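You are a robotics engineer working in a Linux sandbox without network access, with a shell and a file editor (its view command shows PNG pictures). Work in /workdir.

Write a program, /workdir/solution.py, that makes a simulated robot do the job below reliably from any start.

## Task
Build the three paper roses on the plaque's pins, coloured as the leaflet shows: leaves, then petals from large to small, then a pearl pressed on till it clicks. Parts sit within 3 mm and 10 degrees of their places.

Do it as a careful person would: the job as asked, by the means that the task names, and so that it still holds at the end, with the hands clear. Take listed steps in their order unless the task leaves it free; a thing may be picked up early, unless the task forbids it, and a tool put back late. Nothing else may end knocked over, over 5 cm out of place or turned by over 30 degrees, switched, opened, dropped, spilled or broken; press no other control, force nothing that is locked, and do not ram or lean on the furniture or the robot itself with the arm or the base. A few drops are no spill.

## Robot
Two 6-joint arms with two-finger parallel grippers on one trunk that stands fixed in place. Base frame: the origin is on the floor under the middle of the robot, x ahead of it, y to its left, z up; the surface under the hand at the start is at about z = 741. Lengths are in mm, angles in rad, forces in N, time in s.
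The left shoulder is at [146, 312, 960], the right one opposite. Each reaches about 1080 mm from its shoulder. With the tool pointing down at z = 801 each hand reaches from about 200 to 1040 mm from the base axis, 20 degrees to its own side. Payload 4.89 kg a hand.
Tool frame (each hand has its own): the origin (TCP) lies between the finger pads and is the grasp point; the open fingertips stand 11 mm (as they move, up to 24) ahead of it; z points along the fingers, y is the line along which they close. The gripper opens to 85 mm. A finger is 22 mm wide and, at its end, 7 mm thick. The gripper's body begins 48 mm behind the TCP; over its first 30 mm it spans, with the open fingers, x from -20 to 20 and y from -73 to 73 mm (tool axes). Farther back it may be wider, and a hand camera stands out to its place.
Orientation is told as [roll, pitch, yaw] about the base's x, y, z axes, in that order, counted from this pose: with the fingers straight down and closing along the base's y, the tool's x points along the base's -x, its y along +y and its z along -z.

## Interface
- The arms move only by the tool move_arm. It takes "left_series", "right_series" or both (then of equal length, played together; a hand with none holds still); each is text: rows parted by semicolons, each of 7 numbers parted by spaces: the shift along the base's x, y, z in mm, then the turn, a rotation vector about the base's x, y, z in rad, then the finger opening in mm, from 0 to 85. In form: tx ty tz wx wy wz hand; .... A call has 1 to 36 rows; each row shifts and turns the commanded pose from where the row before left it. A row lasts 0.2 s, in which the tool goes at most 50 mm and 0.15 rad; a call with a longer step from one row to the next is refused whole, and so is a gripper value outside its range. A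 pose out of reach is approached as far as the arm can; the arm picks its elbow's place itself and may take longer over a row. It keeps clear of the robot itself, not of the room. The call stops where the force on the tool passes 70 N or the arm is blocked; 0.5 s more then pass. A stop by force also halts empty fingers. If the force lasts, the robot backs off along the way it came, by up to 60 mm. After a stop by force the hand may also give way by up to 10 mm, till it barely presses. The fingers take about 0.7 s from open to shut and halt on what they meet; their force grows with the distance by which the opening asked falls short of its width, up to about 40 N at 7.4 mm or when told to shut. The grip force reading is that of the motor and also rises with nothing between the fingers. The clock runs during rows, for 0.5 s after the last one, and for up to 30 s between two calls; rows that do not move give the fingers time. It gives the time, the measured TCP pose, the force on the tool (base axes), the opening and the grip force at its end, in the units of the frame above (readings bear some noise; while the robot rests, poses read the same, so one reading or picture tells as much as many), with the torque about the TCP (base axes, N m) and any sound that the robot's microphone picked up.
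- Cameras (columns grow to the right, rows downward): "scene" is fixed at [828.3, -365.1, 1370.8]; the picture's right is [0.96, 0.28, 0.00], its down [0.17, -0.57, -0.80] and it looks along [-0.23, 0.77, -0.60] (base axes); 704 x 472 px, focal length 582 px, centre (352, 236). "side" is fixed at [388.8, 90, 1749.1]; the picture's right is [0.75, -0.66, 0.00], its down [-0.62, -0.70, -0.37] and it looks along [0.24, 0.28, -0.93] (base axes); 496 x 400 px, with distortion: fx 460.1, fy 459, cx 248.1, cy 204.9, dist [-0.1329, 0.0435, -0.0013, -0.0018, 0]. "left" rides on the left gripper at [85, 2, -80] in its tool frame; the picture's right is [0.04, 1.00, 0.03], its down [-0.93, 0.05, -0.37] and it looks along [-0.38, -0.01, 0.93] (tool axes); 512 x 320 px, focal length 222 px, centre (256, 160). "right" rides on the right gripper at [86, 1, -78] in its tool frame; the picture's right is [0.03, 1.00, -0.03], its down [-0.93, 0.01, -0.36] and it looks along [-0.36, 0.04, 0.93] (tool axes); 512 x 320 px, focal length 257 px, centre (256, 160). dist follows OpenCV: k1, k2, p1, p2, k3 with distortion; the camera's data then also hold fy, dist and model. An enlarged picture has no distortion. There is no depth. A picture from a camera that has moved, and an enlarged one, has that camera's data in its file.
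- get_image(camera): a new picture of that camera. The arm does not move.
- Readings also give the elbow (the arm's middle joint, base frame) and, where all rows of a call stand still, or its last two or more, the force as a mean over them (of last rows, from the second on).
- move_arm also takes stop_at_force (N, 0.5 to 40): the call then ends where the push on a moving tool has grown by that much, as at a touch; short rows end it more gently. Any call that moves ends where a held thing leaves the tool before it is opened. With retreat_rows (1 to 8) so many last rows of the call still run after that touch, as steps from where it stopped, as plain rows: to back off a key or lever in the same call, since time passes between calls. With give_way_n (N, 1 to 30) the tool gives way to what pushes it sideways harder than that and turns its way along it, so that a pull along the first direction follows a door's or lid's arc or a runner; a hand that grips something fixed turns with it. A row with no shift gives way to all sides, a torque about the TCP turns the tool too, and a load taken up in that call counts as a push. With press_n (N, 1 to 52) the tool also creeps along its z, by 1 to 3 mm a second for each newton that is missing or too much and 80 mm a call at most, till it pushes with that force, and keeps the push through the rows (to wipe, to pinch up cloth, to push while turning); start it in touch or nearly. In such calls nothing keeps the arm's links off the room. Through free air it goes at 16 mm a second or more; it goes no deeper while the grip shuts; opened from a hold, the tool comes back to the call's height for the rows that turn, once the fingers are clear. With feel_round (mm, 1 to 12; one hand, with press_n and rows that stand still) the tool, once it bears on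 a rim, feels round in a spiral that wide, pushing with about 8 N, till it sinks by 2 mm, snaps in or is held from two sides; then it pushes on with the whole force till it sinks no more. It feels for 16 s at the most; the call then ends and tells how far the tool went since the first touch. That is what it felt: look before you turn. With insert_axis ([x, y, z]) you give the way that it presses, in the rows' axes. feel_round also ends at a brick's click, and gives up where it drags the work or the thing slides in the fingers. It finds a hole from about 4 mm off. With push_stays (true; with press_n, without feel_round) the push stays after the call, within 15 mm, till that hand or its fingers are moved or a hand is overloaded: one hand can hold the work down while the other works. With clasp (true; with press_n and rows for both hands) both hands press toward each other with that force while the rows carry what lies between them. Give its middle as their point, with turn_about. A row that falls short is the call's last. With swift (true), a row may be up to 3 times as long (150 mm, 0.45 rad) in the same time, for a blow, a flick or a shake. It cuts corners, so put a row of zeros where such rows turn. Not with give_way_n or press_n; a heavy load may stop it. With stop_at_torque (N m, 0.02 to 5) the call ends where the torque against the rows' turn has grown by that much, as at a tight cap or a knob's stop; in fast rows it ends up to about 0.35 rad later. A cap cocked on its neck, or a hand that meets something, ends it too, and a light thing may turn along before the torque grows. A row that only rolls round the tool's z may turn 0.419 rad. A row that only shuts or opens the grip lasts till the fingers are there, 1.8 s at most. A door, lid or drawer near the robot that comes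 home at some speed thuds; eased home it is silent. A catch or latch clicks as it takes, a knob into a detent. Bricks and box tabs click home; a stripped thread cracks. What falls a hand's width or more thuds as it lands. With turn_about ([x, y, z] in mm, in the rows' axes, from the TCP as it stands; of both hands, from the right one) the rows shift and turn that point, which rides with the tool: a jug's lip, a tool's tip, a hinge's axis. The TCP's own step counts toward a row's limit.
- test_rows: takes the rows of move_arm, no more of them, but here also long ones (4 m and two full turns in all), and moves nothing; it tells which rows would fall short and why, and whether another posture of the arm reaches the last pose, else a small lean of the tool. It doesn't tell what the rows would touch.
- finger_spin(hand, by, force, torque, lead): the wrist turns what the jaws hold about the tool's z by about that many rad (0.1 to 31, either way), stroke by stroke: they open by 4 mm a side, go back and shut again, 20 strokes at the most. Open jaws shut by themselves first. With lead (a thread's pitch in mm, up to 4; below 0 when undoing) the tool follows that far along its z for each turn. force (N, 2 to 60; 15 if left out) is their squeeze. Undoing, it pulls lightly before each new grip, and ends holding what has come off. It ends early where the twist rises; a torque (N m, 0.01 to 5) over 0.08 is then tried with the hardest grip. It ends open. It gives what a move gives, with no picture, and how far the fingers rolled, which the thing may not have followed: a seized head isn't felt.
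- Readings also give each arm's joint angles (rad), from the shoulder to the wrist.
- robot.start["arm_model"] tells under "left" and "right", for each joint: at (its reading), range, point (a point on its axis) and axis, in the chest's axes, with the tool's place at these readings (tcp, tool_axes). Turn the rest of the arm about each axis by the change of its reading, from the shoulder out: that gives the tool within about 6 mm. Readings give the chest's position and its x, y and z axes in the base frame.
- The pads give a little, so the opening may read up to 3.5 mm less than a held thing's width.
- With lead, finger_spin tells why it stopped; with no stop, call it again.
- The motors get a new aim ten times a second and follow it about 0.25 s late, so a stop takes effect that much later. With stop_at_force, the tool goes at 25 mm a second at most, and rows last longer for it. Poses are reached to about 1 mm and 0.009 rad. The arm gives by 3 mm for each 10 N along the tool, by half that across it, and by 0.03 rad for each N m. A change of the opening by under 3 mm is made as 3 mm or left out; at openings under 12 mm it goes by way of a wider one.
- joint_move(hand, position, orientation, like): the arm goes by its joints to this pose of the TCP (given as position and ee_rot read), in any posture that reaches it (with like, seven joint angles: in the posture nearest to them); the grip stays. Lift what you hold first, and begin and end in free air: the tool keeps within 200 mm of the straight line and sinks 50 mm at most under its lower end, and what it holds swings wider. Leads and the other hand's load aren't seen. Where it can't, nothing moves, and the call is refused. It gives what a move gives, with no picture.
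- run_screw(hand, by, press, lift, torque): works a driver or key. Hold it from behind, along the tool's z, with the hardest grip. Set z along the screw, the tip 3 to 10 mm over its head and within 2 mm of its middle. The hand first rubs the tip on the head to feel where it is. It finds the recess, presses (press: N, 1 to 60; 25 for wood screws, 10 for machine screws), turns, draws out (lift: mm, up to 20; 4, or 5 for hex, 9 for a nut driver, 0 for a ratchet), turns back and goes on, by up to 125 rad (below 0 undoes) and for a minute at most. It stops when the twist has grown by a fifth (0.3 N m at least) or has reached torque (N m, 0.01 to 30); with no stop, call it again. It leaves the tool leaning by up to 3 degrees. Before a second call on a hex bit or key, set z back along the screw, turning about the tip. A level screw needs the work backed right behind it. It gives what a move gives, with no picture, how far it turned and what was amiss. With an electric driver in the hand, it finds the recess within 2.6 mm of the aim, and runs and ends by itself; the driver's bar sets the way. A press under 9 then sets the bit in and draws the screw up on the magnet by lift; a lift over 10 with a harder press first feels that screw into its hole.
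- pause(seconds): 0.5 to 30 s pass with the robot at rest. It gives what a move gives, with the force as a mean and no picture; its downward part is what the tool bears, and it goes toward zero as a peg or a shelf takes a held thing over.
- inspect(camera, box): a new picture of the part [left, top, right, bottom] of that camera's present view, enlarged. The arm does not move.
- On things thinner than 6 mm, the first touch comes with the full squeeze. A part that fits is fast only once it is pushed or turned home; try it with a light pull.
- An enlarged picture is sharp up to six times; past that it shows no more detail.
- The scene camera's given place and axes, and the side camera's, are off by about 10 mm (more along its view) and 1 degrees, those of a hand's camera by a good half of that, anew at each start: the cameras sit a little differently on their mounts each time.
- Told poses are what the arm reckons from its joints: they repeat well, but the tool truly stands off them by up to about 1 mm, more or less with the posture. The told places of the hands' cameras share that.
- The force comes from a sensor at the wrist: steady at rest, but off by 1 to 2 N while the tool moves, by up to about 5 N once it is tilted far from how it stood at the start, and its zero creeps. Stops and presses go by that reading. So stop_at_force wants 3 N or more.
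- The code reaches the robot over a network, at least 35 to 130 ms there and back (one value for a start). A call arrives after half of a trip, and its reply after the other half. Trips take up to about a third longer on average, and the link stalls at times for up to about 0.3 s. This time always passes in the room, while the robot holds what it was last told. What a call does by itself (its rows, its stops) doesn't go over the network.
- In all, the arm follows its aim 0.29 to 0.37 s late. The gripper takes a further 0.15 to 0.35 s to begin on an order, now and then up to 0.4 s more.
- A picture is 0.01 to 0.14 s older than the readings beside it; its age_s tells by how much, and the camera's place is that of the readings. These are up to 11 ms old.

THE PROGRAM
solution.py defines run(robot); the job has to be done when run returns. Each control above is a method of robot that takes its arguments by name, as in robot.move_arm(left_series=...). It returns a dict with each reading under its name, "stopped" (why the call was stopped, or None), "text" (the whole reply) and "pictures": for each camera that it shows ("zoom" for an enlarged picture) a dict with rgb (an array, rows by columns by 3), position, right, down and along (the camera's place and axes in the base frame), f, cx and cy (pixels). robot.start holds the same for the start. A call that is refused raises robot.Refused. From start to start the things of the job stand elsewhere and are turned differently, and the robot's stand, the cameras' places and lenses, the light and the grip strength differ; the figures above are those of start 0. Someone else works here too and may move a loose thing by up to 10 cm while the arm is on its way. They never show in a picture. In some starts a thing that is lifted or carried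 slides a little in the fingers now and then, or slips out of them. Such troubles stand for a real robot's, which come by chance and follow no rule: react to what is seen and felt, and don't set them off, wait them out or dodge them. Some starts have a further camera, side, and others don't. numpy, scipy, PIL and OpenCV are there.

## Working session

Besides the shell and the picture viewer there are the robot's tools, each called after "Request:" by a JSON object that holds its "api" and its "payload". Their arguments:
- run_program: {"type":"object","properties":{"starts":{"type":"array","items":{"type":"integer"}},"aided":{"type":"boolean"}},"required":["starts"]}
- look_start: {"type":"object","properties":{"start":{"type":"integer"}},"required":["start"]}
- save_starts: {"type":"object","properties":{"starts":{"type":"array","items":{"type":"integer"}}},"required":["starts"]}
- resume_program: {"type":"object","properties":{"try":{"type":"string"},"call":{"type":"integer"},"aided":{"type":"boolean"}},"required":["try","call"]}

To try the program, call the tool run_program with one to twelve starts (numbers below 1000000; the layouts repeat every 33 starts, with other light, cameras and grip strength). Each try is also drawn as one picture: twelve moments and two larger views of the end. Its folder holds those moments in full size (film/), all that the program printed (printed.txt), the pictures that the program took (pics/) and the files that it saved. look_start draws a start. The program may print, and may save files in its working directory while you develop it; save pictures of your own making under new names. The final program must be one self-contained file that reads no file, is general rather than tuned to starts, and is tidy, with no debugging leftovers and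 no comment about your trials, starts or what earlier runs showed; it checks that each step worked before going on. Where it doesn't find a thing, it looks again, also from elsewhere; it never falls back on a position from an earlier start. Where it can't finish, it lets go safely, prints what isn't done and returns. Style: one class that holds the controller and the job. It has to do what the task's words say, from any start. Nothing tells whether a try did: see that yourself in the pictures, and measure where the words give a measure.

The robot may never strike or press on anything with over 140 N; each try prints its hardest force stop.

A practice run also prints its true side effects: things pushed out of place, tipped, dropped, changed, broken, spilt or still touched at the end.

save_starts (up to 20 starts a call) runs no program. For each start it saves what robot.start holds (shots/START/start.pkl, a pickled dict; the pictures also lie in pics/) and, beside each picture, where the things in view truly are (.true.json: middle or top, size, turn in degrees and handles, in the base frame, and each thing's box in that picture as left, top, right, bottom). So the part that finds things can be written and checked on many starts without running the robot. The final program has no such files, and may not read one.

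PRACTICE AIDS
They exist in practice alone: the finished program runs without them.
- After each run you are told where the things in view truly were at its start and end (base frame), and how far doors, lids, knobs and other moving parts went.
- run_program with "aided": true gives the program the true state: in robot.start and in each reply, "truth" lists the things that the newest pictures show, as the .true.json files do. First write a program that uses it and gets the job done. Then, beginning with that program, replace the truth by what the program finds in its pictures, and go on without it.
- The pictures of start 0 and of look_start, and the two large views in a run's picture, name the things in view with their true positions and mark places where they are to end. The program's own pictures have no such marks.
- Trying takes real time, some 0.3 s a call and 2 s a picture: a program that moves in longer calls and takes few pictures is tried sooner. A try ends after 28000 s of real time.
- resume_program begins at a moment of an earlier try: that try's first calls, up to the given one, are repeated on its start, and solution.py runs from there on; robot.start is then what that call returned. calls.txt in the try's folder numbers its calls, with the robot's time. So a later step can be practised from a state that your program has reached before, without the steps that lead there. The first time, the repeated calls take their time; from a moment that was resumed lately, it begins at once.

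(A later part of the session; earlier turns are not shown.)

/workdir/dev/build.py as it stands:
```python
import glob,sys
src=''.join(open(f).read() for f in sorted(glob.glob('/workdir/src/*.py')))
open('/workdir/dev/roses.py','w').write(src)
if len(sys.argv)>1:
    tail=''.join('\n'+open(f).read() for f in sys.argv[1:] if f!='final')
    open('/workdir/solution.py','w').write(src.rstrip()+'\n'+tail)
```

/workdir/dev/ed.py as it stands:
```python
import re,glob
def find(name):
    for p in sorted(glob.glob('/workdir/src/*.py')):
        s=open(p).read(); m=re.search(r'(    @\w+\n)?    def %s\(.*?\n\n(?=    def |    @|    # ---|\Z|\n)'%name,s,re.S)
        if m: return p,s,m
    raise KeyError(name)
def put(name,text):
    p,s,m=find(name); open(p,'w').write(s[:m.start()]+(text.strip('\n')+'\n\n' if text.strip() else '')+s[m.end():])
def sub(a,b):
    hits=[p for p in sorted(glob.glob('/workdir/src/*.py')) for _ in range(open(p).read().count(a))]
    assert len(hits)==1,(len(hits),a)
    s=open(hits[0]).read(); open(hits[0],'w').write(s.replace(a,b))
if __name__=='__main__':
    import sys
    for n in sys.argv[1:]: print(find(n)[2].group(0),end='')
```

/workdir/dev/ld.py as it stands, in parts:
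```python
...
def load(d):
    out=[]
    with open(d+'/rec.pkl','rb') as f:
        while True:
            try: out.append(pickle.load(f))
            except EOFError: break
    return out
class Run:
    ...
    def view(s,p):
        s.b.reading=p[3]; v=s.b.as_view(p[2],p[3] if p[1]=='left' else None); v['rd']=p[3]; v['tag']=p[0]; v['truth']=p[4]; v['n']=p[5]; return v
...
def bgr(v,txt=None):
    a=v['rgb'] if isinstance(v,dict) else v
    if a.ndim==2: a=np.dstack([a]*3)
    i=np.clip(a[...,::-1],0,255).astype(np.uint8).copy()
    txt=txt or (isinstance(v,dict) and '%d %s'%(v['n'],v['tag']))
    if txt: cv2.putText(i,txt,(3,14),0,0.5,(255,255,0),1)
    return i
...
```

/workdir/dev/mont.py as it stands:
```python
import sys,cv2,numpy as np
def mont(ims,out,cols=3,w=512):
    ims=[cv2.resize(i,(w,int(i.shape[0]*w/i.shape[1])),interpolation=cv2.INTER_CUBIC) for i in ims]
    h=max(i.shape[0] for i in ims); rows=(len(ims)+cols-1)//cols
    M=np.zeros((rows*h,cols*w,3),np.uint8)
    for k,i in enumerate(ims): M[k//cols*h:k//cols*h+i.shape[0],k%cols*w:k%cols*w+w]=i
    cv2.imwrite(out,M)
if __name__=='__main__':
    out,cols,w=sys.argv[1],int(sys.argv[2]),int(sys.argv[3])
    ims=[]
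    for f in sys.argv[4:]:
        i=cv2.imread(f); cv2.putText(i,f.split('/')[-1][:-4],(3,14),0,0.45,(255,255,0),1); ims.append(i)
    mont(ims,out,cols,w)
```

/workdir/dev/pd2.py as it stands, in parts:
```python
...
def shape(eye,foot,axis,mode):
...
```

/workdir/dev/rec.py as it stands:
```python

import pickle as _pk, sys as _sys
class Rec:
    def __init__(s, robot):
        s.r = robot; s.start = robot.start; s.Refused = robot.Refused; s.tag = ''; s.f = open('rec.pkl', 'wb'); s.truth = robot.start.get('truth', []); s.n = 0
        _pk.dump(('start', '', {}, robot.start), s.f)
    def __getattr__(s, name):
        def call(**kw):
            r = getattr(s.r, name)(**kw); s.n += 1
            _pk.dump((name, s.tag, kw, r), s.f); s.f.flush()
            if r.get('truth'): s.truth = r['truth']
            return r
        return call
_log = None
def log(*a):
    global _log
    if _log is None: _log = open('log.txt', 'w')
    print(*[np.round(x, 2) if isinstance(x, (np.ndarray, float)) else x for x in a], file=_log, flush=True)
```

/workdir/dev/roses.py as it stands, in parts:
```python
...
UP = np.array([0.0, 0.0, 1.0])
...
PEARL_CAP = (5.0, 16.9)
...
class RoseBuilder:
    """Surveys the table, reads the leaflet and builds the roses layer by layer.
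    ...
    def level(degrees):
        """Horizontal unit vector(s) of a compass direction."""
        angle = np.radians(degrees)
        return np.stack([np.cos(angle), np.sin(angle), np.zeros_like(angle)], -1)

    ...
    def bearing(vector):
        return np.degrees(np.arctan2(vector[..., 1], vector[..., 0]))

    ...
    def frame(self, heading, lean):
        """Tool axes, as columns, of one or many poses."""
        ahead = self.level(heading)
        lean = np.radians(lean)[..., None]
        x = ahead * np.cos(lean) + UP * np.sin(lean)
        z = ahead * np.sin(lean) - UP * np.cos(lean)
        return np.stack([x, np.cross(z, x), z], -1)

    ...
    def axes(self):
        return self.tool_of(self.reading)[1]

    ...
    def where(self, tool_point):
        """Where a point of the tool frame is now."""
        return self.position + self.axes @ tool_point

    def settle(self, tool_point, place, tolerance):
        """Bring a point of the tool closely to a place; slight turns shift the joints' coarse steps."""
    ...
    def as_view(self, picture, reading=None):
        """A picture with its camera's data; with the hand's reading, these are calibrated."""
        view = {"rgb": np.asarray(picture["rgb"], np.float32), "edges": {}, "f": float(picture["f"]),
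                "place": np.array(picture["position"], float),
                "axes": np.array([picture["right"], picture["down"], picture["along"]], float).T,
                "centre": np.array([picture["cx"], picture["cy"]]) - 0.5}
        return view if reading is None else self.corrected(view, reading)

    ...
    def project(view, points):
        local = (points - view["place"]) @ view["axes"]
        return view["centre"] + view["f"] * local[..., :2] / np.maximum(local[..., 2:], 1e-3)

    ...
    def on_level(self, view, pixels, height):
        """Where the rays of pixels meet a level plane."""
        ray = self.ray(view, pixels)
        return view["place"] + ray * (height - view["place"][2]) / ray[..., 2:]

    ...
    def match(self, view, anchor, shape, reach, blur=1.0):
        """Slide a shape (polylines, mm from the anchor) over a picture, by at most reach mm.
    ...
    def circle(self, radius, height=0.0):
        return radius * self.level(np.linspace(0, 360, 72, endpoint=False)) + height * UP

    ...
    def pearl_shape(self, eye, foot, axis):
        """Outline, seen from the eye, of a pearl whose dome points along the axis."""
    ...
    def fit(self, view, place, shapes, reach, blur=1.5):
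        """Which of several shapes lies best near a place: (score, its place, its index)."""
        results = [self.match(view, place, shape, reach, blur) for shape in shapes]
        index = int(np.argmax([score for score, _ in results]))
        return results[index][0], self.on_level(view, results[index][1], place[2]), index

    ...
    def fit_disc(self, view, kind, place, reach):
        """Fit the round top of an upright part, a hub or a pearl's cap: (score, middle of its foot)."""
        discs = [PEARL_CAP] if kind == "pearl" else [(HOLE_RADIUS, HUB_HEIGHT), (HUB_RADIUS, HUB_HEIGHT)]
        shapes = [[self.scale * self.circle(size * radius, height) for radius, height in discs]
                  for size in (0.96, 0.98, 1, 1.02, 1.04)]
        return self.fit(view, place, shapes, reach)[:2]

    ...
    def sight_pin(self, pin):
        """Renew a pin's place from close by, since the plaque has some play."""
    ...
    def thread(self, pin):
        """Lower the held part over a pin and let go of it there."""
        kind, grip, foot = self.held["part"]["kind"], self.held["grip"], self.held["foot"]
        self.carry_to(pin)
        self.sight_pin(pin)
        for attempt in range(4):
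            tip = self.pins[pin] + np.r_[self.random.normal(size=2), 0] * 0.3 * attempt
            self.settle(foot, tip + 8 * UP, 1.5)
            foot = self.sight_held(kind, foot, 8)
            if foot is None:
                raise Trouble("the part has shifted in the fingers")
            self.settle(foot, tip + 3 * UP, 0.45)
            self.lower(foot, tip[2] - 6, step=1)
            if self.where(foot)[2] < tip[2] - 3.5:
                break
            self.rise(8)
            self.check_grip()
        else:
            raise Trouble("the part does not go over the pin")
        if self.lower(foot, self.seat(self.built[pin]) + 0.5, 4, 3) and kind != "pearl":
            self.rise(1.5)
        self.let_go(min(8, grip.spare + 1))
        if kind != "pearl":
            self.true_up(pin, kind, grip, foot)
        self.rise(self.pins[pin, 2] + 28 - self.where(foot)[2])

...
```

Request:
{"api": "run_program", "payload": {"starts": [676863,279511,805401,390988,863153,749898,913251,803362,708357,576458,34665,912004]}}

```text
start 676863: the program ran to its end; ended at 887 s after 605 calls; force stops 0; side effects: none; picture: runs/039_start676863/film.png
truly, at the start (base frame, mm): leaf ring middle [742.0, 541.0, 745.0], turned -4.0 degrees; leaf ring middle [421.0, 318.0, 745.0], turned 115.0 degrees; leaf ring middle [472.0, 464.0, 745.0], turned -81.0 degrees; large petal cup middle [641.0, 151.0, 747.0], turned 131.0 degrees; large petal cup middle [663.0, 538.0, 747.0], turned -162.0 degrees; large petal cup middle [573.0, 506.0, 747.0], turned 75.0 degrees; medium petal cup middle [413.0, 521.0, 747.0], turned -20.0 degrees; medium petal cup middle [461.0, 230.0, 747.0], turned -3.0 degrees; medium petal cup middle [705.0, 432.0, 747.0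], turned -75.0 degrees; small petal cup middle [729.0, 379.0, 747.0], turned -115.0 degrees; small petal cup middle [707.0, 264.0, 747.0], turned -88.0 degrees; small petal cup middle [826.0, 499.0, 747.0], turned 107.0 degrees; pearl stud middle [777.0, 85.0, 747.0], turned -103.0 degrees; pearl stud middle [743.0, 111.0, 747.0], turned 57.0 degrees; pearl stud middle [474.0, 368.0, 747.0], turned 61.0 degrees; short shop wall middle [590.0, -26.0, 788.0], turned -82.0 degrees
truly, at the end (base frame, mm): leaf ring middle [578.0, 239.0, 757.0], turned -19.0 degrees; leaf ring middle [579.0, 312.0, 757.0], turned 124.0 degrees; leaf ring middle [582.0, 385.0, 757.0], turned -92.0 degrees; large petal cup middle [581.0, 384.0, 764.0], turned 88.0 degrees; large petal cup middle [580.0, 311.0, 764.0], turned -152.0 degrees; large petal cup middle [578.0, 239.0, 764.0], turned 88.0 degrees; medium petal cup middle [581.0, 384.0, 770.0], turned -20.0 degrees; medium petal cup middle [580.0, 312.0, 770.0], turned -18.0 degrees; medium petal cup middle [578.0, 239.0, 770.0], turned -92.0 degrees; small petal cup middle [582.0, 385.0, 776.0], turned -91.0 degrees; small petal cup middle [580.0, 312.0, 776.0], turned -92.0 degrees; small petal cup middle [578.0, 239.0, 776.0], turned 93.0 degrees; pearl stud middle [578.0, 239.0, 785.0], turned 90.0 degrees; pearl stud middle [580.0, 312.0, 785.0], turned 80.0 degrees; pearl stud middle [581.0, 384.0, 785.0], turned 70.0 degrees; door plaque middle [570.0, 312.0, 762.0], turned -91.0 degrees
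all three roses are built

start 279511: the program ran to its end; ended at 867 s after 620 calls; force stops 0; side effects: none; picture: runs/039_start279511/film.png
truly, at the start (base frame, mm): leaf ring middle [877.0, -17.0, 746.0], turned -114.0 degrees; leaf ring middle [646.0, 48.0, 746.0], turned 96.0 degrees; leaf ring middle [678.0, 459.0, 746.0], turned 152.0 degrees; large petal cup middle [808.0, 275.0, 748.0], turned 62.0 degrees; large petal cup middle [540.0, 288.0, 748.0], turned -36.0 degrees; large petal cup middle [751.0, -16.0, 748.0], turned 111.0 degrees; medium petal cup middle [547.0, -14.0, 748.0], turned -56.0 degrees; medium petal cup middle [599.0, 236.0, 748.0], turned 41.0 degrees; medium petal cup middle [552.0, 150.0, 748.0], turned 81.0 degrees; small petal cup middle [867.0, 154.0, 748.0], turned 166.0 degrees; small petal cup middle [854.0, 368.0, 748.0], turned 115.0 degrees; small petal cup middle [485.0, 194.0, 748.0], turned -147.0 degrees; pearl stud middle [813.0, 157.0, 748.0], turned 28.0 degrees; pearl stud middle [897.0, 254.0, 748.0], turned 48.0 degrees; pearl stud middle [845.0, 77.0, 748.0], turned 105.0 degrees; door plaque middle [704.0, 234.0, 763.0], turned -98.0 degrees
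truly, at the end (base frame, mm): leaf ring middle [705.0, 161.0, 758.0], turned -97.0 degrees; leaf ring middle [714.0, 233.0, 758.0], turned 116.0 degrees; leaf ring middle [723.0, 305.0, 758.0], turned 122.0 degrees; large petal cup middle [723.0, 305.0, 765.0], turned 22.0 degrees; large petal cup middle [713.0, 233.0, 765.0], turned 22.0 degrees; large petal cup middle [704.0, 162.0, 765.0], turned 140.0 degrees; medium petal cup middle [724.0, 305.0, 771.0], turned -21.0 degrees; medium petal cup middle [713.0, 233.0, 771.0], turned 48.0 degrees; medium petal cup middle [705.0, 161.0, 771.0], turned 118.0 degrees; small petal cup middle [724.0, 305.0, 777.0], turned 171.0 degrees; small petal cup middle [714.0, 234.0, 777.0], turned 86.0 degrees; small petal cup middle [705.0, 162.0, 777.0], turned 174.0 degrees; pearl stud middle [723.0, 305.0, 786.0], turned 70.0 degrees; pearl stud middle [714.0, 233.0, 786.0], turned 73.0 degrees; pearl stud middle [704.0, 161.0, 786.0], turned 34.0 degrees; door plaque middle [704.0, 234.0, 763.0], turned -98.0 degrees
trouble: the part is no longer where it was seen
all three roses are built

start 805401: the program ran to its end; ended at 878 s after 603 calls; force stops 0; side effects: none; picture: runs/039_start805401/film.png
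truly, at the start (base frame, mm): leaf ring middle [405.0, 283.0, 739.0], turned -43.0 degrees; leaf ring middle [584.0, 549.0, 739.0], turned -93.0 degrees; leaf ring middle [359.0, 439.0, 739.0], turned -136.0 degrees; large petal cup middle [787.0, 300.0, 740.0], turned 92.0 degrees; large petal cup middle [443.0, 398.0, 740.0], turned -44.0 degrees; large petal cup middle [708.0, 299.0, 740.0], turned -144.0 degrees; medium petal cup middle [671.0, 534.0, 740.0], turned -166.0 degrees; medium petal cup middle [718.0, 468.0, 740.0], turned 140.0 degrees; medium petal cup middle [617.0, 34.0, 740.0], turned -100.0 degrees; small petal cup middle [511.0, 463.0, 741.0], turned -26.0 degrees; small petal cup middle [725.0, 186.0, 741.0], turned -10.0 degrees; small petal cup middle [397.0, 169.0, 741.0], turned 37.0 degrees; pearl stud middle [532.0, 66.0, 740.0], turned 158.0 degrees; pearl stud middle [791.0, 168.0, 740.0], turned 147.0 degrees; pearl stud middle [709.0, 62.0, 740.0], turned 18.0 degrees; short shop wall middle [610.0, -55.0, 776.0], turned -93.0 degrees
truly, at the end (base frame, mm): leaf ring middle [574.0, 312.0, 751.0], turned -16.0 degrees; leaf ring middle [573.0, 388.0, 751.0], turned -90.0 degrees; leaf ring middle [575.0, 237.0, 751.0], turned -160.0 degrees; large petal cup middle [572.0, 389.0, 758.0], turned 92.0 degrees; large petal cup middle [574.0, 313.0, 758.0], turned -30.0 degrees; large petal cup middle [575.0, 238.0, 758.0], turned -153.0 degrees; medium petal cup middle [573.0, 388.0, 764.0], turned -159.0 degrees; medium petal cup middle [574.0, 313.0, 764.0], turned 124.0 degrees; medium petal cup middle [575.0, 237.0, 764.0], turned -90.0 degrees; small petal cup middle [572.0, 389.0, 770.0], turned 3.0 degrees; small petal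 cup middle [574.0, 313.0, 770.0], turned -7.0 degrees; small petal cup middle [575.0, 238.0, 770.0], turned -1.0 degrees; pearl stud middle [574.0, 313.0, 780.0], turned 79.0 degrees; pearl stud middle [572.0, 388.0, 780.0], turned -42.0 degrees; pearl stud middle [575.0, 238.0, 780.0], turned 83.0 degrees; door plaque middle [564.0, 313.0, 756.0], turned -89.0 degrees
trouble: the part is not in the fingers
all three roses are built

start 390988: the program ran to its end; ended at 923 s after 624 calls; force stops 0; side effects: none; picture: runs/039_start390988/film.png
truly, at the start (base frame, mm): leaf ring middle [834.0, 371.0, 737.0], turned 165.0 degrees; leaf ring middle [725.0, 544.0, 737.0], turned 46.0 degrees; leaf ring middle [976.0, 368.0, 737.0], turned -83.0 degrees; large petal cup middle [608.0, 217.0, 738.0], turned -160.0 degrees; large petal cup middle [940.0, 245.0, 738.0], turned 16.0 degrees; large petal cup middle [840.0, 228.0, 738.0], turned -98.0 degrees; medium petal cup middle [897.0, 425.0, 739.0], turned -113.0 degrees; medium petal cup middle [899.0, 332.0, 739.0], turned 134.0 degrees; medium petal cup middle [593.0, 467.0, 739.0], turned 65.0 degrees; small petal cup middle [713.0, 155.0, 739.0], turned 76.0 degrees; small petal cup middle [661.0, 340.0, 739.0], turned 71.0 degrees; small petal cup middle [785.0, 90.0, 739.0], turned -129.0 degrees; pearl stud middle [903.0, 479.0, 738.0], turned -88.0 degrees; pearl stud middle [841.0, 498.0, 738.0], turned -84.0 degrees; pearl stud middle [640.0, 70.0, 738.0], turned 103.0 degrees; street lamp middle [623.0, -47.0, 781.0], turned -133.0 degrees
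truly, at the end (base frame, mm): leaf ring middle [760.0, 381.0, 748.0], turned 122.0 degrees; leaf ring middle [752.0, 239.0, 748.0], turned 50.0 degrees; leaf ring middle [756.0, 310.0, 748.0], turned -94.0 degrees; large petal cup middle [760.0, 380.0, 755.0], turned -154.0 degrees; large petal cup middle [756.0, 310.0, 755.0], turned 27.0 degrees; large petal cup middle [752.0, 240.0, 755.0], turned -33.0 degrees; medium petal cup middle [760.0, 380.0, 761.0], turned -94.0 degrees; medium petal cup middle [756.0, 310.0, 761.0], turned -165.0 degrees; medium petal cup middle [752.0, 239.0, 761.0], turned 52.0 degrees; small petal cup middle [760.0, 380.0, 767.0], turned 83.0 degrees; small petal cup middle [756.0, 310.0, 767.0], turned 81.0 degrees; small petal cup middle [752.0, 240.0, 767.0], turned -91.0 degrees; pearl stud middle [756.0, 310.0, 775.0], turned 112.0 degrees; pearl stud middle [760.0, 380.0, 775.0], turned 57.0 degrees; pearl stud middle [752.0, 240.0, 775.0], turned 86.0 degrees; door plaque middle [747.0, 310.0, 753.0], turned -93.0 degrees
all three roses are built

start 863153: the program ran to its end; ended at 898 s after 620 calls; force stops 0; side effects: none; picture: runs/039_start863153/film.png
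truly, at the start (base frame, mm): leaf ring middle [595.0, 186.0, 741.0], turned 101.0 degrees; leaf ring middle [899.0, 326.0, 741.0], turned -48.0 degrees; leaf ring middle [909.0, -74.0, 741.0], turned -138.0 degrees; large petal cup middle [616.0, 287.0, 742.0], turned 160.0 degrees; large petal cup middle [758.0, -72.0, 742.0], turned 109.0 degrees; large petal cup middle [802.0, 351.0, 742.0], turned 112.0 degrees; medium petal cup middle [723.0, 376.0, 743.0], turned 125.0 degrees; medium petal cup middle [578.0, 47.0, 743.0], turned -40.0 degrees; medium petal cup middle [671.0, 344.0, 743.0], turned 77.0 degrees; small petal cup middle [852.0, -84.0, 743.0], turned -180.0 degrees; small petal cup middle [869.0, 235.0, 743.0], turned 33.0 degrees; small petal cup middle [822.0, 116.0, 743.0], turned -80.0 degrees; pearl stud middle [823.0, -36.0, 743.0], turned -60.0 degrees; pearl stud middle [690.0, -6.0, 743.0], turned 132.0 degrees; pearl stud middle [652.0, 118.0, 743.0], turned 74.0 degrees; street lamp middle [649.0, -238.0, 781.0], turned -130.0 degrees
truly, at the end (base frame, mm): leaf ring middle [755.0, 224.0, 752.0], turned 114.0 degrees; leaf ring middle [742.0, 154.0, 752.0], turned -33.0 degrees; leaf ring middle [729.0, 83.0, 752.0], turned -100.0 degrees; large petal cup middle [756.0, 224.0, 759.0], turned 140.0 degrees; large petal cup middle [742.0, 153.0, 759.0], turned 143.0 degrees; large petal cup middle [729.0, 83.0, 759.0], turned 140.0 degrees; medium petal cup middle [755.0, 224.0, 765.0], turned -173.0 degrees; medium petal cup middle [742.0, 154.0, 765.0], turned -26.0 degrees; medium petal cup middle [729.0, 83.0, 765.0], turned 115.0 degrees; small petal cup middle [755.0, 224.0, 771.0], turned -8.0 degrees; small petal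 cup middle [742.0, 154.0, 771.0], turned -5.0 degrees; small petal cup middle [729.0, 83.0, 771.0], turned -111.0 degrees; pearl stud middle [729.0, 83.0, 780.0], turned 77.0 degrees; pearl stud middle [742.0, 153.0, 780.0], turned 63.0 degrees; pearl stud middle [755.0, 224.0, 780.0], turned 70.0 degrees; door plaque middle [733.0, 155.0, 757.0], turned -101.0 degrees
trouble: the part is no longer where it was seen
all three roses are built

start 749898: the program ran to its end; ended at 878 s after 607 calls; force stops 0; side effects: none; picture: runs/039_start749898/film.png
truly, at the start (base frame, mm): leaf ring middle [783.0, 446.0, 754.0], turned 4.0 degrees; leaf ring middle [881.0, 523.0, 754.0], turned 140.0 degrees; leaf ring middle [586.0, 519.0, 754.0], turned 43.0 degrees; large petal cup middle [809.0, 270.0, 756.0], turned 87.0 degrees; large petal cup middle [824.0, 205.0, 756.0], turned 117.0 degrees; large petal cup middle [844.0, 9.0, 756.0], turned 145.0 degrees; medium petal cup middle [968.0, 413.0, 756.0], turned 33.0 degrees; medium petal cup middle [484.0, 74.0, 756.0], turned 147.0 degrees; medium petal cup middle [555.0, 196.0, 756.0], turned -37.0 degrees; small petal cup middle [714.0, 34.0, 756.0], turned -20.0 degrees; small petal cup middle [890.0, 361.0, 756.0], turned -38.0 degrees; small petal cup middle [786.0, 76.0, 756.0], turned -113.0 degrees; pearl stud middle [858.0, 164.0, 756.0], turned -60.0 degrees; pearl stud middle [779.0, 529.0, 756.0], turned -21.0 degrees; pearl stud middle [926.0, 309.0, 756.0], turned 18.0 degrees; street lamp middle [624.0, -105.0, 799.0], turned -140.0 degrees
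truly, at the end (base frame, mm): leaf ring middle [717.0, 348.0, 766.0], turned -21.0 degrees; leaf ring middle [706.0, 199.0, 766.0], turned 122.0 degrees; leaf ring middle [711.0, 274.0, 766.0], turned 48.0 degrees; large petal cup middle [716.0, 348.0, 773.0], turned 85.0 degrees; large petal cup middle [711.0, 274.0, 773.0], turned 86.0 degrees; large petal cup middle [706.0, 200.0, 773.0], turned -156.0 degrees; medium petal cup middle [716.0, 348.0, 780.0], turned 47.0 degrees; medium petal cup middle [711.0, 274.0, 780.0], turned 121.0 degrees; medium petal cup middle [705.0, 200.0, 780.0], turned -24.0 degrees; small petal cup middle [717.0, 348.0, 786.0], turned 80.0 degrees; small petal cup middle [711.0, 274.0, 786.0], turned -9.0 degrees; small petal cup middle [706.0, 200.0, 786.0], turned -90.0 degrees; pearl stud middle [711.0, 274.0, 795.0], turned 68.0 degrees; pearl stud middle [716.0, 348.0, 795.0], turned 92.0 degrees; pearl stud middle [706.0, 200.0, 795.0], turned 129.0 degrees; door plaque middle [701.0, 275.0, 771.0], turned -94.0 degrees
all three roses are built

start 913251: the program ran to its end; ended at 836 s after 599 calls; force stops 0; side effects: none; picture: runs/039_start913251/film.png
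truly, at the start (base frame, mm): leaf ring middle [824.0, 111.0, 750.0], turned 25.0 degrees; leaf ring middle [654.0, -9.0, 750.0], turned -34.0 degrees; leaf ring middle [899.0, 142.0, 750.0], turned 168.0 degrees; large petal cup middle [808.0, 382.0, 751.0], turned -167.0 degrees; large petal cup middle [718.0, 464.0, 751.0], turned -108.0 degrees; large petal cup middle [606.0, 192.0, 751.0], turned 6.0 degrees; medium petal cup middle [816.0, 233.0, 752.0], turned -70.0 degrees; medium petal cup middle [946.0, 380.0, 752.0], turned 175.0 degrees; medium petal cup middle [714.0, 390.0, 752.0], turned -174.0 degrees; small petal cup middle [795.0, 191.0, 752.0], turned -143.0 degrees; small petal cup middle [760.0, -26.0, 752.0], turned 175.0 degrees; small petal cup middle [920.0, 195.0, 752.0], turned -68.0 degrees; pearl stud middle [919.0, -40.0, 752.0], turned -2.0 degrees; pearl stud middle [642.0, 360.0, 752.0], turned 96.0 degrees; pearl stud middle [739.0, 13.0, 752.0], turned -23.0 degrees; street lamp middle [641.0, -211.0, 791.0], turned -87.0 degrees
truly, at the end (base frame, mm): leaf ring middle [738.0, 298.0, 762.0], turned 50.0 degrees; leaf ring middle [719.0, 148.0, 762.0], turned -27.0 degrees; leaf ring middle [729.0, 222.0, 762.0], turned -172.0 degrees; large petal cup middle [738.0, 298.0, 769.0], turned -159.0 degrees; large petal cup middle [729.0, 222.0, 769.0], turned -98.0 degrees; large petal cup middle [719.0, 148.0, 769.0], turned 23.0 degrees; medium petal cup middle [739.0, 297.0, 776.0], turned -96.0 degrees; medium petal cup middle [729.0, 223.0, 776.0], turned -169.0 degrees; medium petal cup middle [719.0, 148.0, 776.0], turned -170.0 degrees; small petal cup middle [739.0, 298.0, 782.0], turned 177.0 degrees; small petal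 cup middle [729.0, 223.0, 782.0], turned 83.0 degrees; small petal cup middle [719.0, 148.0, 782.0], turned -94.0 degrees; pearl stud middle [719.0, 147.0, 791.0], turned 70.0 degrees; pearl stud middle [739.0, 298.0, 791.0], turned 69.0 degrees; pearl stud middle [729.0, 223.0, 791.0], turned 64.0 degrees; door plaque middle [719.0, 224.0, 767.0], turned -98.0 degrees
trouble: the part is no longer where it was seen
all three roses are built

start 803362: the program ran to its end; ended at 936 s after 660 calls; force stops 0; side effects: none; picture: runs/039_start803362/film.png
truly, at the start (base frame, mm): leaf ring middle [937.0, 428.0, 743.0], turned -150.0 degrees; leaf ring middle [908.0, 194.0, 743.0], turned 79.0 degrees; leaf ring middle [860.0, 12.0, 743.0], turned -65.0 degrees; large petal cup middle [580.0, 102.0, 745.0], turned 19.0 degrees; large petal cup middle [771.0, 424.0, 745.0], turned -35.0 degrees; large petal cup middle [702.0, 37.0, 745.0], turned 79.0 degrees; medium petal cup middle [983.0, 203.0, 745.0], turned -175.0 degrees; medium petal cup middle [572.0, 292.0, 745.0], turned 149.0 degrees; medium petal cup middle [664.0, 301.0, 745.0], turned -173.0 degrees; small petal cup middle [1054.0, 394.0, 745.0], turned 40.0 degrees; small petal cup middle [476.0, 41.0, 745.0], turned -92.0 degrees; small petal cup middle [956.0, 306.0, 745.0], turned 172.0 degrees; pearl stud middle [854.0, 69.0, 745.0], turned 106.0 degrees; pearl stud middle [833.0, 151.0, 745.0], turned 145.0 degrees; pearl stud middle [916.0, 81.0, 745.0], turned 123.0 degrees; street lamp middle [675.0, -121.0, 787.0], turned -124.0 degrees
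truly, at the end (base frame, mm): leaf ring middle [743.0, 158.0, 755.0], turned -171.0 degrees; leaf ring middle [766.0, 301.0, 755.0], turned 45.0 degrees; leaf ring middle [755.0, 230.0, 755.0], turned -29.0 degrees; large petal cup middle [766.0, 301.0, 762.0], turned 18.0 degrees; large petal cup middle [754.0, 230.0, 762.0], turned -39.0 degrees; large petal cup middle [743.0, 158.0, 762.0], turned 141.0 degrees; medium petal cup middle [766.0, 302.0, 768.0], turned -95.0 degrees; medium petal cup middle [755.0, 230.0, 768.0], turned -171.0 degrees; medium petal cup middle [743.0, 158.0, 768.0], turned -172.0 degrees; small petal cup middle [766.0, 302.0, 774.0], turned 83.0 degrees; small petal cup middle [755.0, 230.0, 774.0], turned -97.0 degrees; small petal cup middle [743.0, 158.0, 774.0], turned 166.0 degrees; pearl stud middle [755.0, 230.0, 783.0], turned 46.0 degrees; pearl stud middle [766.0, 302.0, 783.0], turned 91.0 degrees; pearl stud middle [743.0, 158.0, 783.0], turned 43.0 degrees; door plaque middle [745.0, 231.0, 760.0], turned -99.0 degrees
again: no pose from which to look
trouble: the part is not in the fingers
trouble: the part is no longer where it was seen
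all three roses are built

start 708357: the program ran to its end; ended at 1160 s after 766 calls; force stops 0; side effects: none; picture: runs/039_start708357/film.png
truly, at the start (base frame, mm): leaf ring middle [901.0, 311.0, 742.0], turned 114.0 degrees; leaf ring middle [574.0, 16.0, 742.0], turned -62.0 degrees; leaf ring middle [813.0, -30.0, 742.0], turned 107.0 degrees; large petal cup middle [842.0, 359.0, 744.0], turned 45.0 degrees; large petal cup middle [789.0, 253.0, 744.0], turned -2.0 degrees; large petal cup middle [518.0, 489.0, 744.0], turned -105.0 degrees; medium petal cup middle [910.0, 476.0, 744.0], turned 66.0 degrees; medium petal cup middle [550.0, 185.0, 744.0], turned 39.0 degrees; medium petal cup middle [728.0, 44.0, 744.0], turned 95.0 degrees; small petal cup middle [493.0, 361.0, 744.0], turned -176.0 degrees; small petal cup middle [795.0, 177.0, 744.0], turned 47.0 degrees; small petal cup middle [629.0, 79.0, 744.0], turned 106.0 degrees; pearl stud middle [670.0, 464.0, 744.0], turned -140.0 degrees; pearl stud middle [485.0, 252.0, 744.0], turned 12.0 degrees; pearl stud middle [831.0, 116.0, 744.0], turned 47.0 degrees; short shop wall middle [642.0, -92.0, 782.0], turned -106.0 degrees
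truly, at the end (base frame, mm): leaf ring middle [697.0, 336.0, 754.0], turned 116.0 degrees; leaf ring middle [685.0, 263.0, 754.0], turned -29.0 degrees; leaf ring middle [673.0, 192.0, 754.0], turned 114.0 degrees; large petal cup middle [696.0, 336.0, 761.0], turned 22.0 degrees; large petal cup middle [684.0, 263.0, 761.0], turned 19.0 degrees; large petal cup middle [673.0, 191.0, 761.0], turned -98.0 degrees; medium petal cup middle [696.0, 336.0, 767.0], turned 46.0 degrees; medium petal cup middle [684.0, 264.0, 767.0], turned 45.0 degrees; medium petal cup middle [673.0, 191.0, 767.0], turned 117.0 degrees; small petal cup middle [696.0, 336.0, 773.0], turned 167.0 degrees; small petal cup middle [685.0, 264.0, 773.0], turned 79.0 degrees; small petal cup middle [673.0, 191.0, 773.0], turned 80.0 degrees; pearl stud middle [673.0, 191.0, 782.0], turned -134.0 degrees; pearl stud middle [696.0, 336.0, 782.0], turned 45.0 degrees; pearl stud middle [685.0, 263.0, 782.0], turned 70.0 degrees; door plaque middle [675.0, 265.0, 759.0], turned -99.0 degrees
trouble: the pink rose's pearl part is not on its seat
all three roses are built

start 576458: the program ran to its end; ended at 878 s after 595 calls; force stops 0; side effects: none; picture: runs/039_start576458/film.png
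truly, at the start (base frame, mm): leaf ring middle [887.0, 535.0, 742.0], turned 165.0 degrees; leaf ring middle [486.0, 214.0, 742.0], turned -62.0 degrees; leaf ring middle [790.0, 92.0, 742.0], turned -5.0 degrees; large petal cup middle [417.0, 392.0, 744.0], turned -121.0 degrees; large petal cup middle [663.0, 494.0, 744.0], turned -134.0 degrees; large petal cup middle [832.0, 292.0, 744.0], turned 16.0 degrees; medium petal cup middle [823.0, 370.0, 744.0], turned -81.0 degrees; medium petal cup middle [720.0, 535.0, 744.0], turned -136.0 degrees; medium petal cup middle [529.0, 330.0, 744.0], turned 91.0 degrees; small petal cup middle [779.0, 476.0, 744.0], turned 70.0 degrees; small petal cup middle [561.0, 419.0, 744.0], turned 53.0 degrees; small petal cup middle [904.0, 243.0, 744.0], turned -113.0 degrees; pearl stud middle [823.0, 176.0, 744.0], turned 172.0 degrees; pearl stud middle [522.0, 92.0, 744.0], turned -61.0 degrees; pearl stud middle [639.0, 142.0, 744.0], turned -75.0 degrees; short shop wall middle [648.0, -37.0, 779.0], turned -91.0 degrees
truly, at the end (base frame, mm): leaf ring middle [693.0, 400.0, 754.0], turned -164.0 degrees; leaf ring middle [692.0, 330.0, 754.0], turned -90.0 degrees; leaf ring middle [691.0, 258.0, 754.0], turned 51.0 degrees; large petal cup middle [693.0, 400.0, 761.0], turned -150.0 degrees; large petal cup middle [692.0, 329.0, 761.0], turned -150.0 degrees; large petal cup middle [691.0, 258.0, 761.0], turned 25.0 degrees; medium petal cup middle [693.0, 400.0, 766.0], turned -18.0 degrees; medium petal cup middle [692.0, 329.0, 766.0], turned -91.0 degrees; medium petal cup middle [691.0, 259.0, 766.0], turned 119.0 degrees; small petal cup middle [693.0, 400.0, 772.0], turned 87.0 degrees; small petal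 cup middle [692.0, 330.0, 772.0], turned 88.0 degrees; small petal cup middle [691.0, 259.0, 772.0], turned -91.0 degrees; pearl stud middle [693.0, 400.0, 781.0], turned 45.0 degrees; pearl stud middle [691.0, 258.0, 781.0], turned 68.0 degrees; pearl stud middle [692.0, 329.0, 781.0], turned 66.0 degrees; door plaque middle [683.0, 329.0, 758.0], turned -91.0 degrees
all three roses are built

start 34665: the program ran to its end; ended at 837 s after 602 calls; force stops 0; side effects: none; picture: runs/039_start34665/film.png
truly, at the start (base frame, mm): leaf ring middle [893.0, 406.0, 753.0], turned -53.0 degrees; leaf ring middle [665.0, 495.0, 753.0], turned 15.0 degrees; leaf ring middle [634.0, 221.0, 753.0], turned 35.0 degrees; large petal cup middle [778.0, 92.0, 754.0], turned 61.0 degrees; large petal cup middle [674.0, 74.0, 754.0], turned -91.0 degrees; large petal cup middle [881.0, 233.0, 754.0], turned 109.0 degrees; medium petal cup middle [599.0, 54.0, 755.0], turned 168.0 degrees; medium petal cup middle [960.0, 203.0, 755.0], turned 92.0 degrees; medium petal cup middle [876.0, 502.0, 755.0], turned 50.0 degrees; small petal cup middle [966.0, 324.0, 755.0], turned -72.0 degrees; small petal cup middle [803.0, 502.0, 755.0], turned 107.0 degrees; small petal cup middle [950.0, 412.0, 755.0], turned -139.0 degrees; pearl stud middle [941.0, 131.0, 755.0], turned 8.0 degrees; pearl stud middle [615.0, 343.0, 755.0], turned 26.0 degrees; pearl stud middle [549.0, 64.0, 755.0], turned 70.0 degrees; short shop wall middle [714.0, -62.0, 796.0], turned -70.0 degrees
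truly, at the end (base frame, mm): leaf ring middle [760.0, 341.0, 764.0], turned -20.0 degrees; leaf ring middle [757.0, 196.0, 764.0], turned 52.0 degrees; leaf ring middle [758.0, 268.0, 764.0], turned 52.0 degrees; large petal cup middle [759.0, 342.0, 772.0], turned -85.0 degrees; large petal cup middle [759.0, 269.0, 772.0], turned -30.0 degrees; large petal cup middle [757.0, 196.0, 772.0], turned 142.0 degrees; medium petal cup middle [760.0, 342.0, 778.0], turned 127.0 degrees; medium petal cup middle [758.0, 269.0, 778.0], turned 127.0 degrees; medium petal cup middle [757.0, 197.0, 778.0], turned 57.0 degrees; small petal cup middle [759.0, 342.0, 783.0], turned -95.0 degrees; small petal cup middle [758.0, 269.0, 783.0], turned 86.0 degrees; small petal cup middle [758.0, 196.0, 783.0], turned 177.0 degrees; pearl stud middle [758.0, 269.0, 793.0], turned 39.0 degrees; pearl stud middle [759.0, 341.0, 793.0], turned 60.0 degrees; pearl stud middle [757.0, 196.0, 793.0], turned 72.0 degrees; door plaque middle [749.0, 269.0, 769.0], turned -91.0 degrees
trouble: the part is no longer where it was seen
all three roses are built

start 912004: the program ran to its end; ended at 927 s after 624 calls; force stops 0; side effects: none; picture: runs/039_start912004/film.png
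truly, at the start (base frame, mm): leaf ring middle [1013.0, 319.0, 735.0], turned 80.0 degrees; leaf ring middle [975.0, 113.0, 735.0], turned -137.0 degrees; leaf ring middle [893.0, 62.0, 735.0], turned 19.0 degrees; large petal cup middle [787.0, 325.0, 737.0], turned 6.0 degrees; large petal cup middle [860.0, 276.0, 737.0], turned 55.0 degrees; large petal cup middle [597.0, -4.0, 737.0], turned 6.0 degrees; medium petal cup middle [900.0, -83.0, 737.0], turned -172.0 degrees; medium petal cup middle [901.0, 339.0, 737.0], turned 119.0 degrees; medium petal cup middle [928.0, 179.0, 737.0], turned -147.0 degrees; small petal cup middle [612.0, 262.0, 737.0], turned 178.0 degrees; small petal cup middle [867.0, -37.0, 737.0], turned 28.0 degrees; small petal cup middle [647.0, 175.0, 737.0], turned -107.0 degrees; pearl stud middle [907.0, -142.0, 737.0], turned 161.0 degrees; pearl stud middle [1024.0, 213.0, 737.0], turned -120.0 degrees; pearl stud middle [740.0, -45.0, 737.0], turned 151.0 degrees; street lamp middle [633.0, -203.0, 782.0], turned -139.0 degrees
truly, at the end (base frame, mm): leaf ring middle [737.0, 51.0, 747.0], turned 42.0 degrees; leaf ring middle [754.0, 122.0, 747.0], turned -102.0 degrees; leaf ring middle [770.0, 193.0, 747.0], turned 40.0 degrees; large petal cup middle [770.0, 193.0, 754.0], turned 17.0 degrees; large petal cup middle [754.0, 123.0, 754.0], turned 77.0 degrees; large petal cup middle [737.0, 52.0, 754.0], turned 17.0 degrees; medium petal cup middle [770.0, 193.0, 760.0], turned -103.0 degrees; medium petal cup middle [754.0, 122.0, 760.0], turned 115.0 degrees; medium petal cup middle [738.0, 52.0, 760.0], turned -103.0 degrees; small petal cup middle [770.0, 194.0, 766.0], turned 168.0 degrees; small petal cup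 middle [754.0, 122.0, 766.0], turned -15.0 degrees; small petal cup middle [738.0, 51.0, 766.0], turned -99.0 degrees; pearl stud middle [738.0, 52.0, 775.0], turned 77.0 degrees; pearl stud middle [754.0, 122.0, 775.0], turned 42.0 degrees; pearl stud middle [770.0, 193.0, 775.0], turned 73.0 degrees; door plaque middle [744.0, 125.0, 752.0], turned -103.0 degrees
trouble: the part is no longer where it was seen
all three roses are built
```

```bash
cd /workdir && cp solution.py dev/final_v2.py && d=runs/039_start708357; ls $d; ls $d/pics | wc -l; ls $d/pics | tail -4; ls $d/film | tail -5; cat $d/pics/$(ls $d/pics | grep json | tail -1) | tr -d ' \n' | cut -c1-400; echo; tail -3 $d/calls.txt; grep -il "held\|thud" runs/039_*/*.txt; grep -hv "s move_arm$\|s inspect$\|s get_image$" runs/039_start{708357,805401,803362}/calls.txt | cut -c1-120 | sort -k4 | awk '{$1="";$2="";print}' | uniq -c | head
```

```text
calls.txt
film
film.png
pics
printed.txt
solution.py
478
800_zoom.json
800_zoom.png
808_zoom.json
808_zoom.png
07_581s.png
08_754s.png
09_881s.png
10_1033s.png
11_1160s.png
{"position":[618.8,103.8,965.4],"right":[0.8065,-0.5904,0.0306],"down":[-0.5697,-0.79,-0.2266],"along":[0.158,0.1654,-0.9735],"f":1430.8,"cx":384.0,"cy":599.3,"age_s":0.034}

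764 1156.9 s move_arm
765 1158.5 s move_arm
766 1160.4 s move_arm
```

```bash
cd /workdir && python3 - <<'EOF'
import json,glob,numpy as np
d='runs/039_start708357/pics/'
o=[]
for f in sorted(glob.glob(d+'*.json')):
    n=int(f.split('/')[-1][:3])
    if n<385: continue
    j=json.load(open(f)); A=np.array([j['right'],j['down'],j['along']]).T
    r=A@[(256-j['cx'])/j['f'],(160-j['cy'])/j['f'],1]; p=np.array(j['position']); q=p+r*(755-p[2])/r[2]
    o.append('%d:%d,%d%s'%(n,q[0],q[1],'S' if j['f']<500 else ''))
print(' '.join(o[:75]))
EOF
```

```text
386:489,365 396:489,361 398:694,342 400:690,335 406:692,338 409:700,353 411:791,180S 412:791,181 414:794,182 422:792,180 424:682,269 426:678,262 432:680,265 435:689,280 437:624,82S 438:625,83 441:626,83 450:625,80 452:672,197 454:667,192 460:669,194 463:682,205 466:665,468S 467:664,468 469:670,470 488:549,221S 489:552,222 491:552,218 509:534,250S 510:535,257 512:536,256 520:691,336 522:694,329 526:692,330 533:693,331 540:684,353 542:679,347 544:712,347 547:588,303S 548:689,165 550:479,255S 551:481,256 553:481,246 570:530,222S 571:690,165 572:533,222 574:533,219 592:531,251S 593:534,260 595:536,261 607:693,340 609:688,333 616:701,355 629:825,119S 630:826,120 632:827,118 649:525,211S 650:690,164 651:528,220 653:531,222 661:680,267 663:677,260 673:689,283 688:466,94S 690:495,281S 692:524,469S 693:651,378 695:696,441S 696:650,377 697:726,365 699:870,414S 700:723,365 702:840,226S 703:722,367 705:668,254S
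```

```bash
cd /workdir && python3 - <<'EOF'
import sys; sys.path.insert(0,'dev')
import cv2; from mont import mont
ims=[]
for n in (512,522,526,533,540,542,544,547):
    i=cv2.imread('runs/039_start708357/pics/%03d_zoom.png'%n); cv2.putText(i,str(n),(5,30),0,1,(255,255,0),2); ims.append(i)
mont(ims,'/tmp/m.png',4,340)
EOF
```

```text
(no output)
```

View /tmp/m.png

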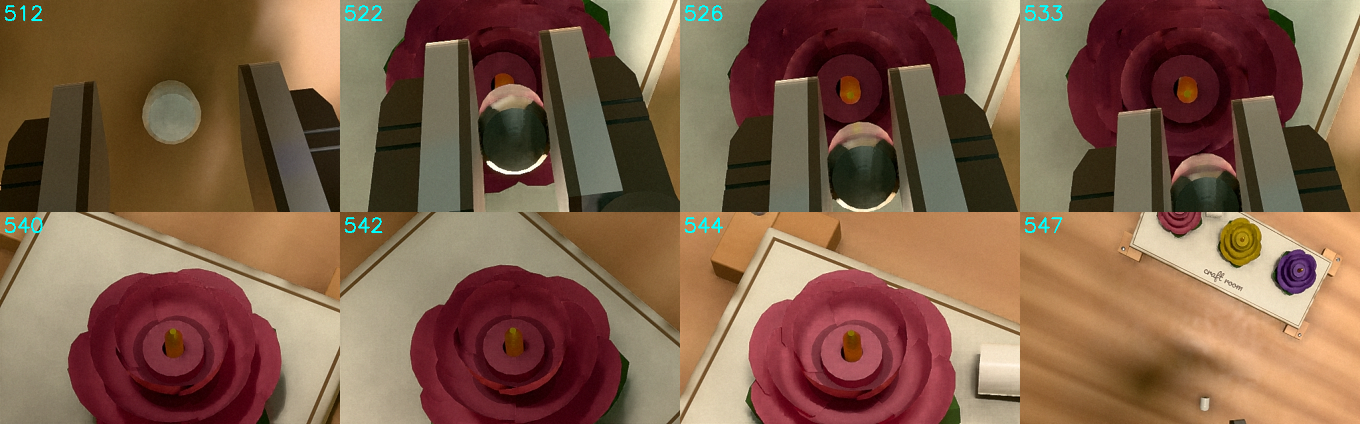

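```bash
cd /workdir && python3 - <<'EOF'
import re,glob,collections,numpy as np
D=collections.defaultdict(list)
for f in sorted(glob.glob('runs/0[23][489]_*/log.txt')):
    if '/024' in f: continue
    L=open(f).readlines()
    for a,b in zip(L,L[1:]):
        m=re.match(r'\d+ fit sight_held \S+ -> \((\S+) .* d\[(.*)\]',a); k=re.match(r'\d+ sight_held (\w+)',b)
        if m and k: D[k[1]].append((float(m[1]),np.hypot(*map(float,m[2].split()))))
for k,v in D.items():
    v=np.array(v); print(k,len(v),'score',np.sort(v[:,0])[:6],np.median(v[:,0]),'shift',np.sort(v[:,1])[::-1][:5].round(1))
EOF
python3 dev/build.py; python3 - <<'EOF'
import sys,json; sys.path.insert(0,'/workdir/dev')
from ld import *
b=Run('/workdir/runs/038_start158').b; b.scale=1.0
f='/workdir/runs/039_start708357/pics/522_zoom'; j=json.load(open(f+'.json')); j['rgb']=cv2.imread(f+'.png')[...,::-1]; v=b.as_view(j)
H,W=j['rgb'].shape[:2]; pl=b.on_level(v,[W/2,H/2],738+42.3+16)-8*UP; im=bgr(v,'522')
for reach,c in ((2.5,(0,255,0)),(8,(255,255,0))):
    s,p=b.fit_disc(v,'pearl',pl,reach); print(reach,round(s,2),p-pl)
    cv2.polylines(im,[b.project(v,p+b.circle(5,16.9)).round().astype(np.int32)],True,c)
for reach in (2.5,8):
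    sh=b.pearl_shape(v['place'],pl,UP)
    s,p,_=b.fit(v,pl,[sh],reach); print('silhouette',reach,round(s,2),p-pl)
cv2.imwrite('/tmp/m.png',im)
EOF
```

```text
leaf 96 score [0.31 0.33 0.35 0.35 0.37 0.37] 0.49 shift [1.3 1.3 1.2 1.2 1.1]
large 96 score [0.59 0.6  0.64 0.65 0.71 0.74] 0.86 shift [1.3 1.  0.9 0.9 0.8]
medium 97 score [0.47 0.54 0.58 0.58 0.61 0.62] 0.84 shift [1.6 1.2 0.9 0.9 0.9]
small 96 score [0.47 0.52 0.53 0.55 0.58 0.58] 0.84 shift [1.3 1.2 0.9 0.8 0.8]
pearl 97 score [0.48 0.48 0.5  0.5  0.51 0.51] 0.58 shift [1.1 1.  0.9 0.9 0.8]
2.5 0.39 [0.09 0.26 0.  ]
8 0.43 [ 1.46 -3.81  0.  ]
silhouette 2.5 0.25 [-1.27  2.22  0.  ]
silhouette 8 0.44 [ 1.05 -2.95  0.  ]
```

View /tmp/m.png

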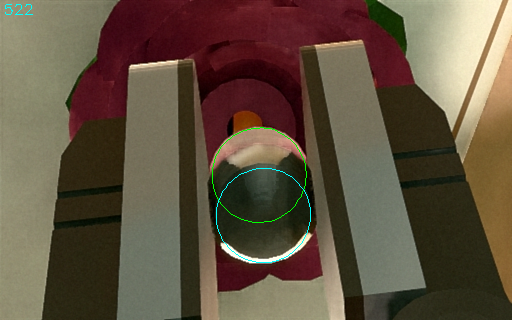

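```bash
cd /workdir && cat > dev/ph.py <<'EOF'
import sys,re,json; sys.path.insert(0,'/workdir/dev')
from ld import *
def both(b,v,pl,reach):
    s,p,_=b.fit(v,pl,[b.pearl_shape(v['place'],pl,UP)+[b.scale*b.circle(*PEARL_CAP)]],reach,2.5)
    s2,p=b.fit_disc(v,'pearl',p,1.2); return min(s,s2),p
E=[]
for d in sorted(glob.glob('/workdir/runs/0[23][489]_*')):
    if '/024' in d or not glob.glob(d+'/state.pkl'): continue
    R=Run(d); b=R.b; b.__dict__.update(pickle.load(open(d+'/state.pkl','rb'))); P={p[5]:p for p in R.pics}
    for l in open(d+'/log.txt'):
        m=re.match(r'(\d+) sight_held pearl .*? -> \[(.*?)\]',l)
        if not m: continue
        v=R.view(P[int(m[1])]); pl=b.where(np.array(m[2].split(),float)); g=pl+4*b.level(b.bearing(b.axes[:,0]))
        a=b.fit_disc(v,'pearl',g,8); c=both(b,v,g,8)
        E.append((a[0],np.linalg.norm(a[1]-pl),c[0],np.linalg.norm(c[1]-pl)))
E=np.array(E); print(len(E),'circle wrong',(E[:,1]>0.5).sum(),'both wrong',(E[:,3]>0.5).sum(),np.sort(E[:,3])[-3:],'scores',np.sort(E[:,2])[:4])
for sc in (1.0,1.01):
  b.scale=sc
  for n in (522,526):
    f='/workdir/runs/039_start708357/pics/%d_zoom'%n; j=json.load(open(f+'.json')); j['rgb']=cv2.imread(f+'.png')[...,::-1]; v=b.as_view(j)
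    pl=b.on_level(v,[256,160],738+42.3+16)-8*UP
    print(n,*[(round(float(s),2),(p-pl)[:2].round(1)) for s,p in (b.fit_disc(v,'pearl',pl,8),both(b,v,pl,8),b.fit_disc(v,'pearl',pl+[-2,5.3,0],2))])
EOF
python3 dev/ph.py
```

```text
97 circle wrong 79 both wrong 14 [3.49 4.11 4.77] scores [0.3  0.3  0.31 0.31]
522 (0.43, array([ 1.5, -3.8])) (0.31, array([ 1.3, -3.4])) (0.41, array([-2.5,  4.8]))
526 (0.48, array([-1.4,  4.7])) (0.29, array([-1.2,  4. ])) (0.5, array([-1.1,  4. ]))
522 (0.45, array([-2.8,  5.5])) (0.32, array([ 1.3, -3.3])) (0.43, array([-2.5,  4.8]))
526 (0.56, array([-1.4,  4.6])) (0.29, array([-1.2,  3.9])) (0.55, array([-1.1,  3.9]))
```

```bash
cd /workdir && python3 - <<'EOF'
import sys,re; sys.path.insert(0,'dev')
from ed import *
sub('''        self.sight_pin(pin)
        for attempt in range(4):''','''        self.sight_pin(pin)
        # Right over the pin, the hub beneath a pearl would look like the pearl's cap.
        aside = self.level(self.pose[3]) * (19 if kind == "pearl" else 0)
        for attempt in range(4):''')
sub('self.settle(foot, tip + 8 * UP, 1.5)','self.settle(foot, tip + 8 * UP - aside, 1.5)')
sub('''            self.settle(foot, tip + 3 * UP, 0.45)''','''            self.settle(foot, tip + 8 * UP, 2.5)
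            self.settle(foot, tip + 3 * UP, 0.45)''')
EOF
cat > dev/x_off.py <<'EOF'
_ct = RoseBuilder.thread
def _t(self, pin):
    self.held['foot'] = self.held['foot'] + self.frame(0, self.pose[4]).T @ [np.random.choice([-5, -4, 4, 5, 6]), 0, 0]
    return _ct(self, pin)
RoseBuilder.thread = _t
EOF
python3 dev/build.py dev/rec.py dev/trace.py dev/x_off.py && python3 -c "import solution"
```

```text
(no output)
```

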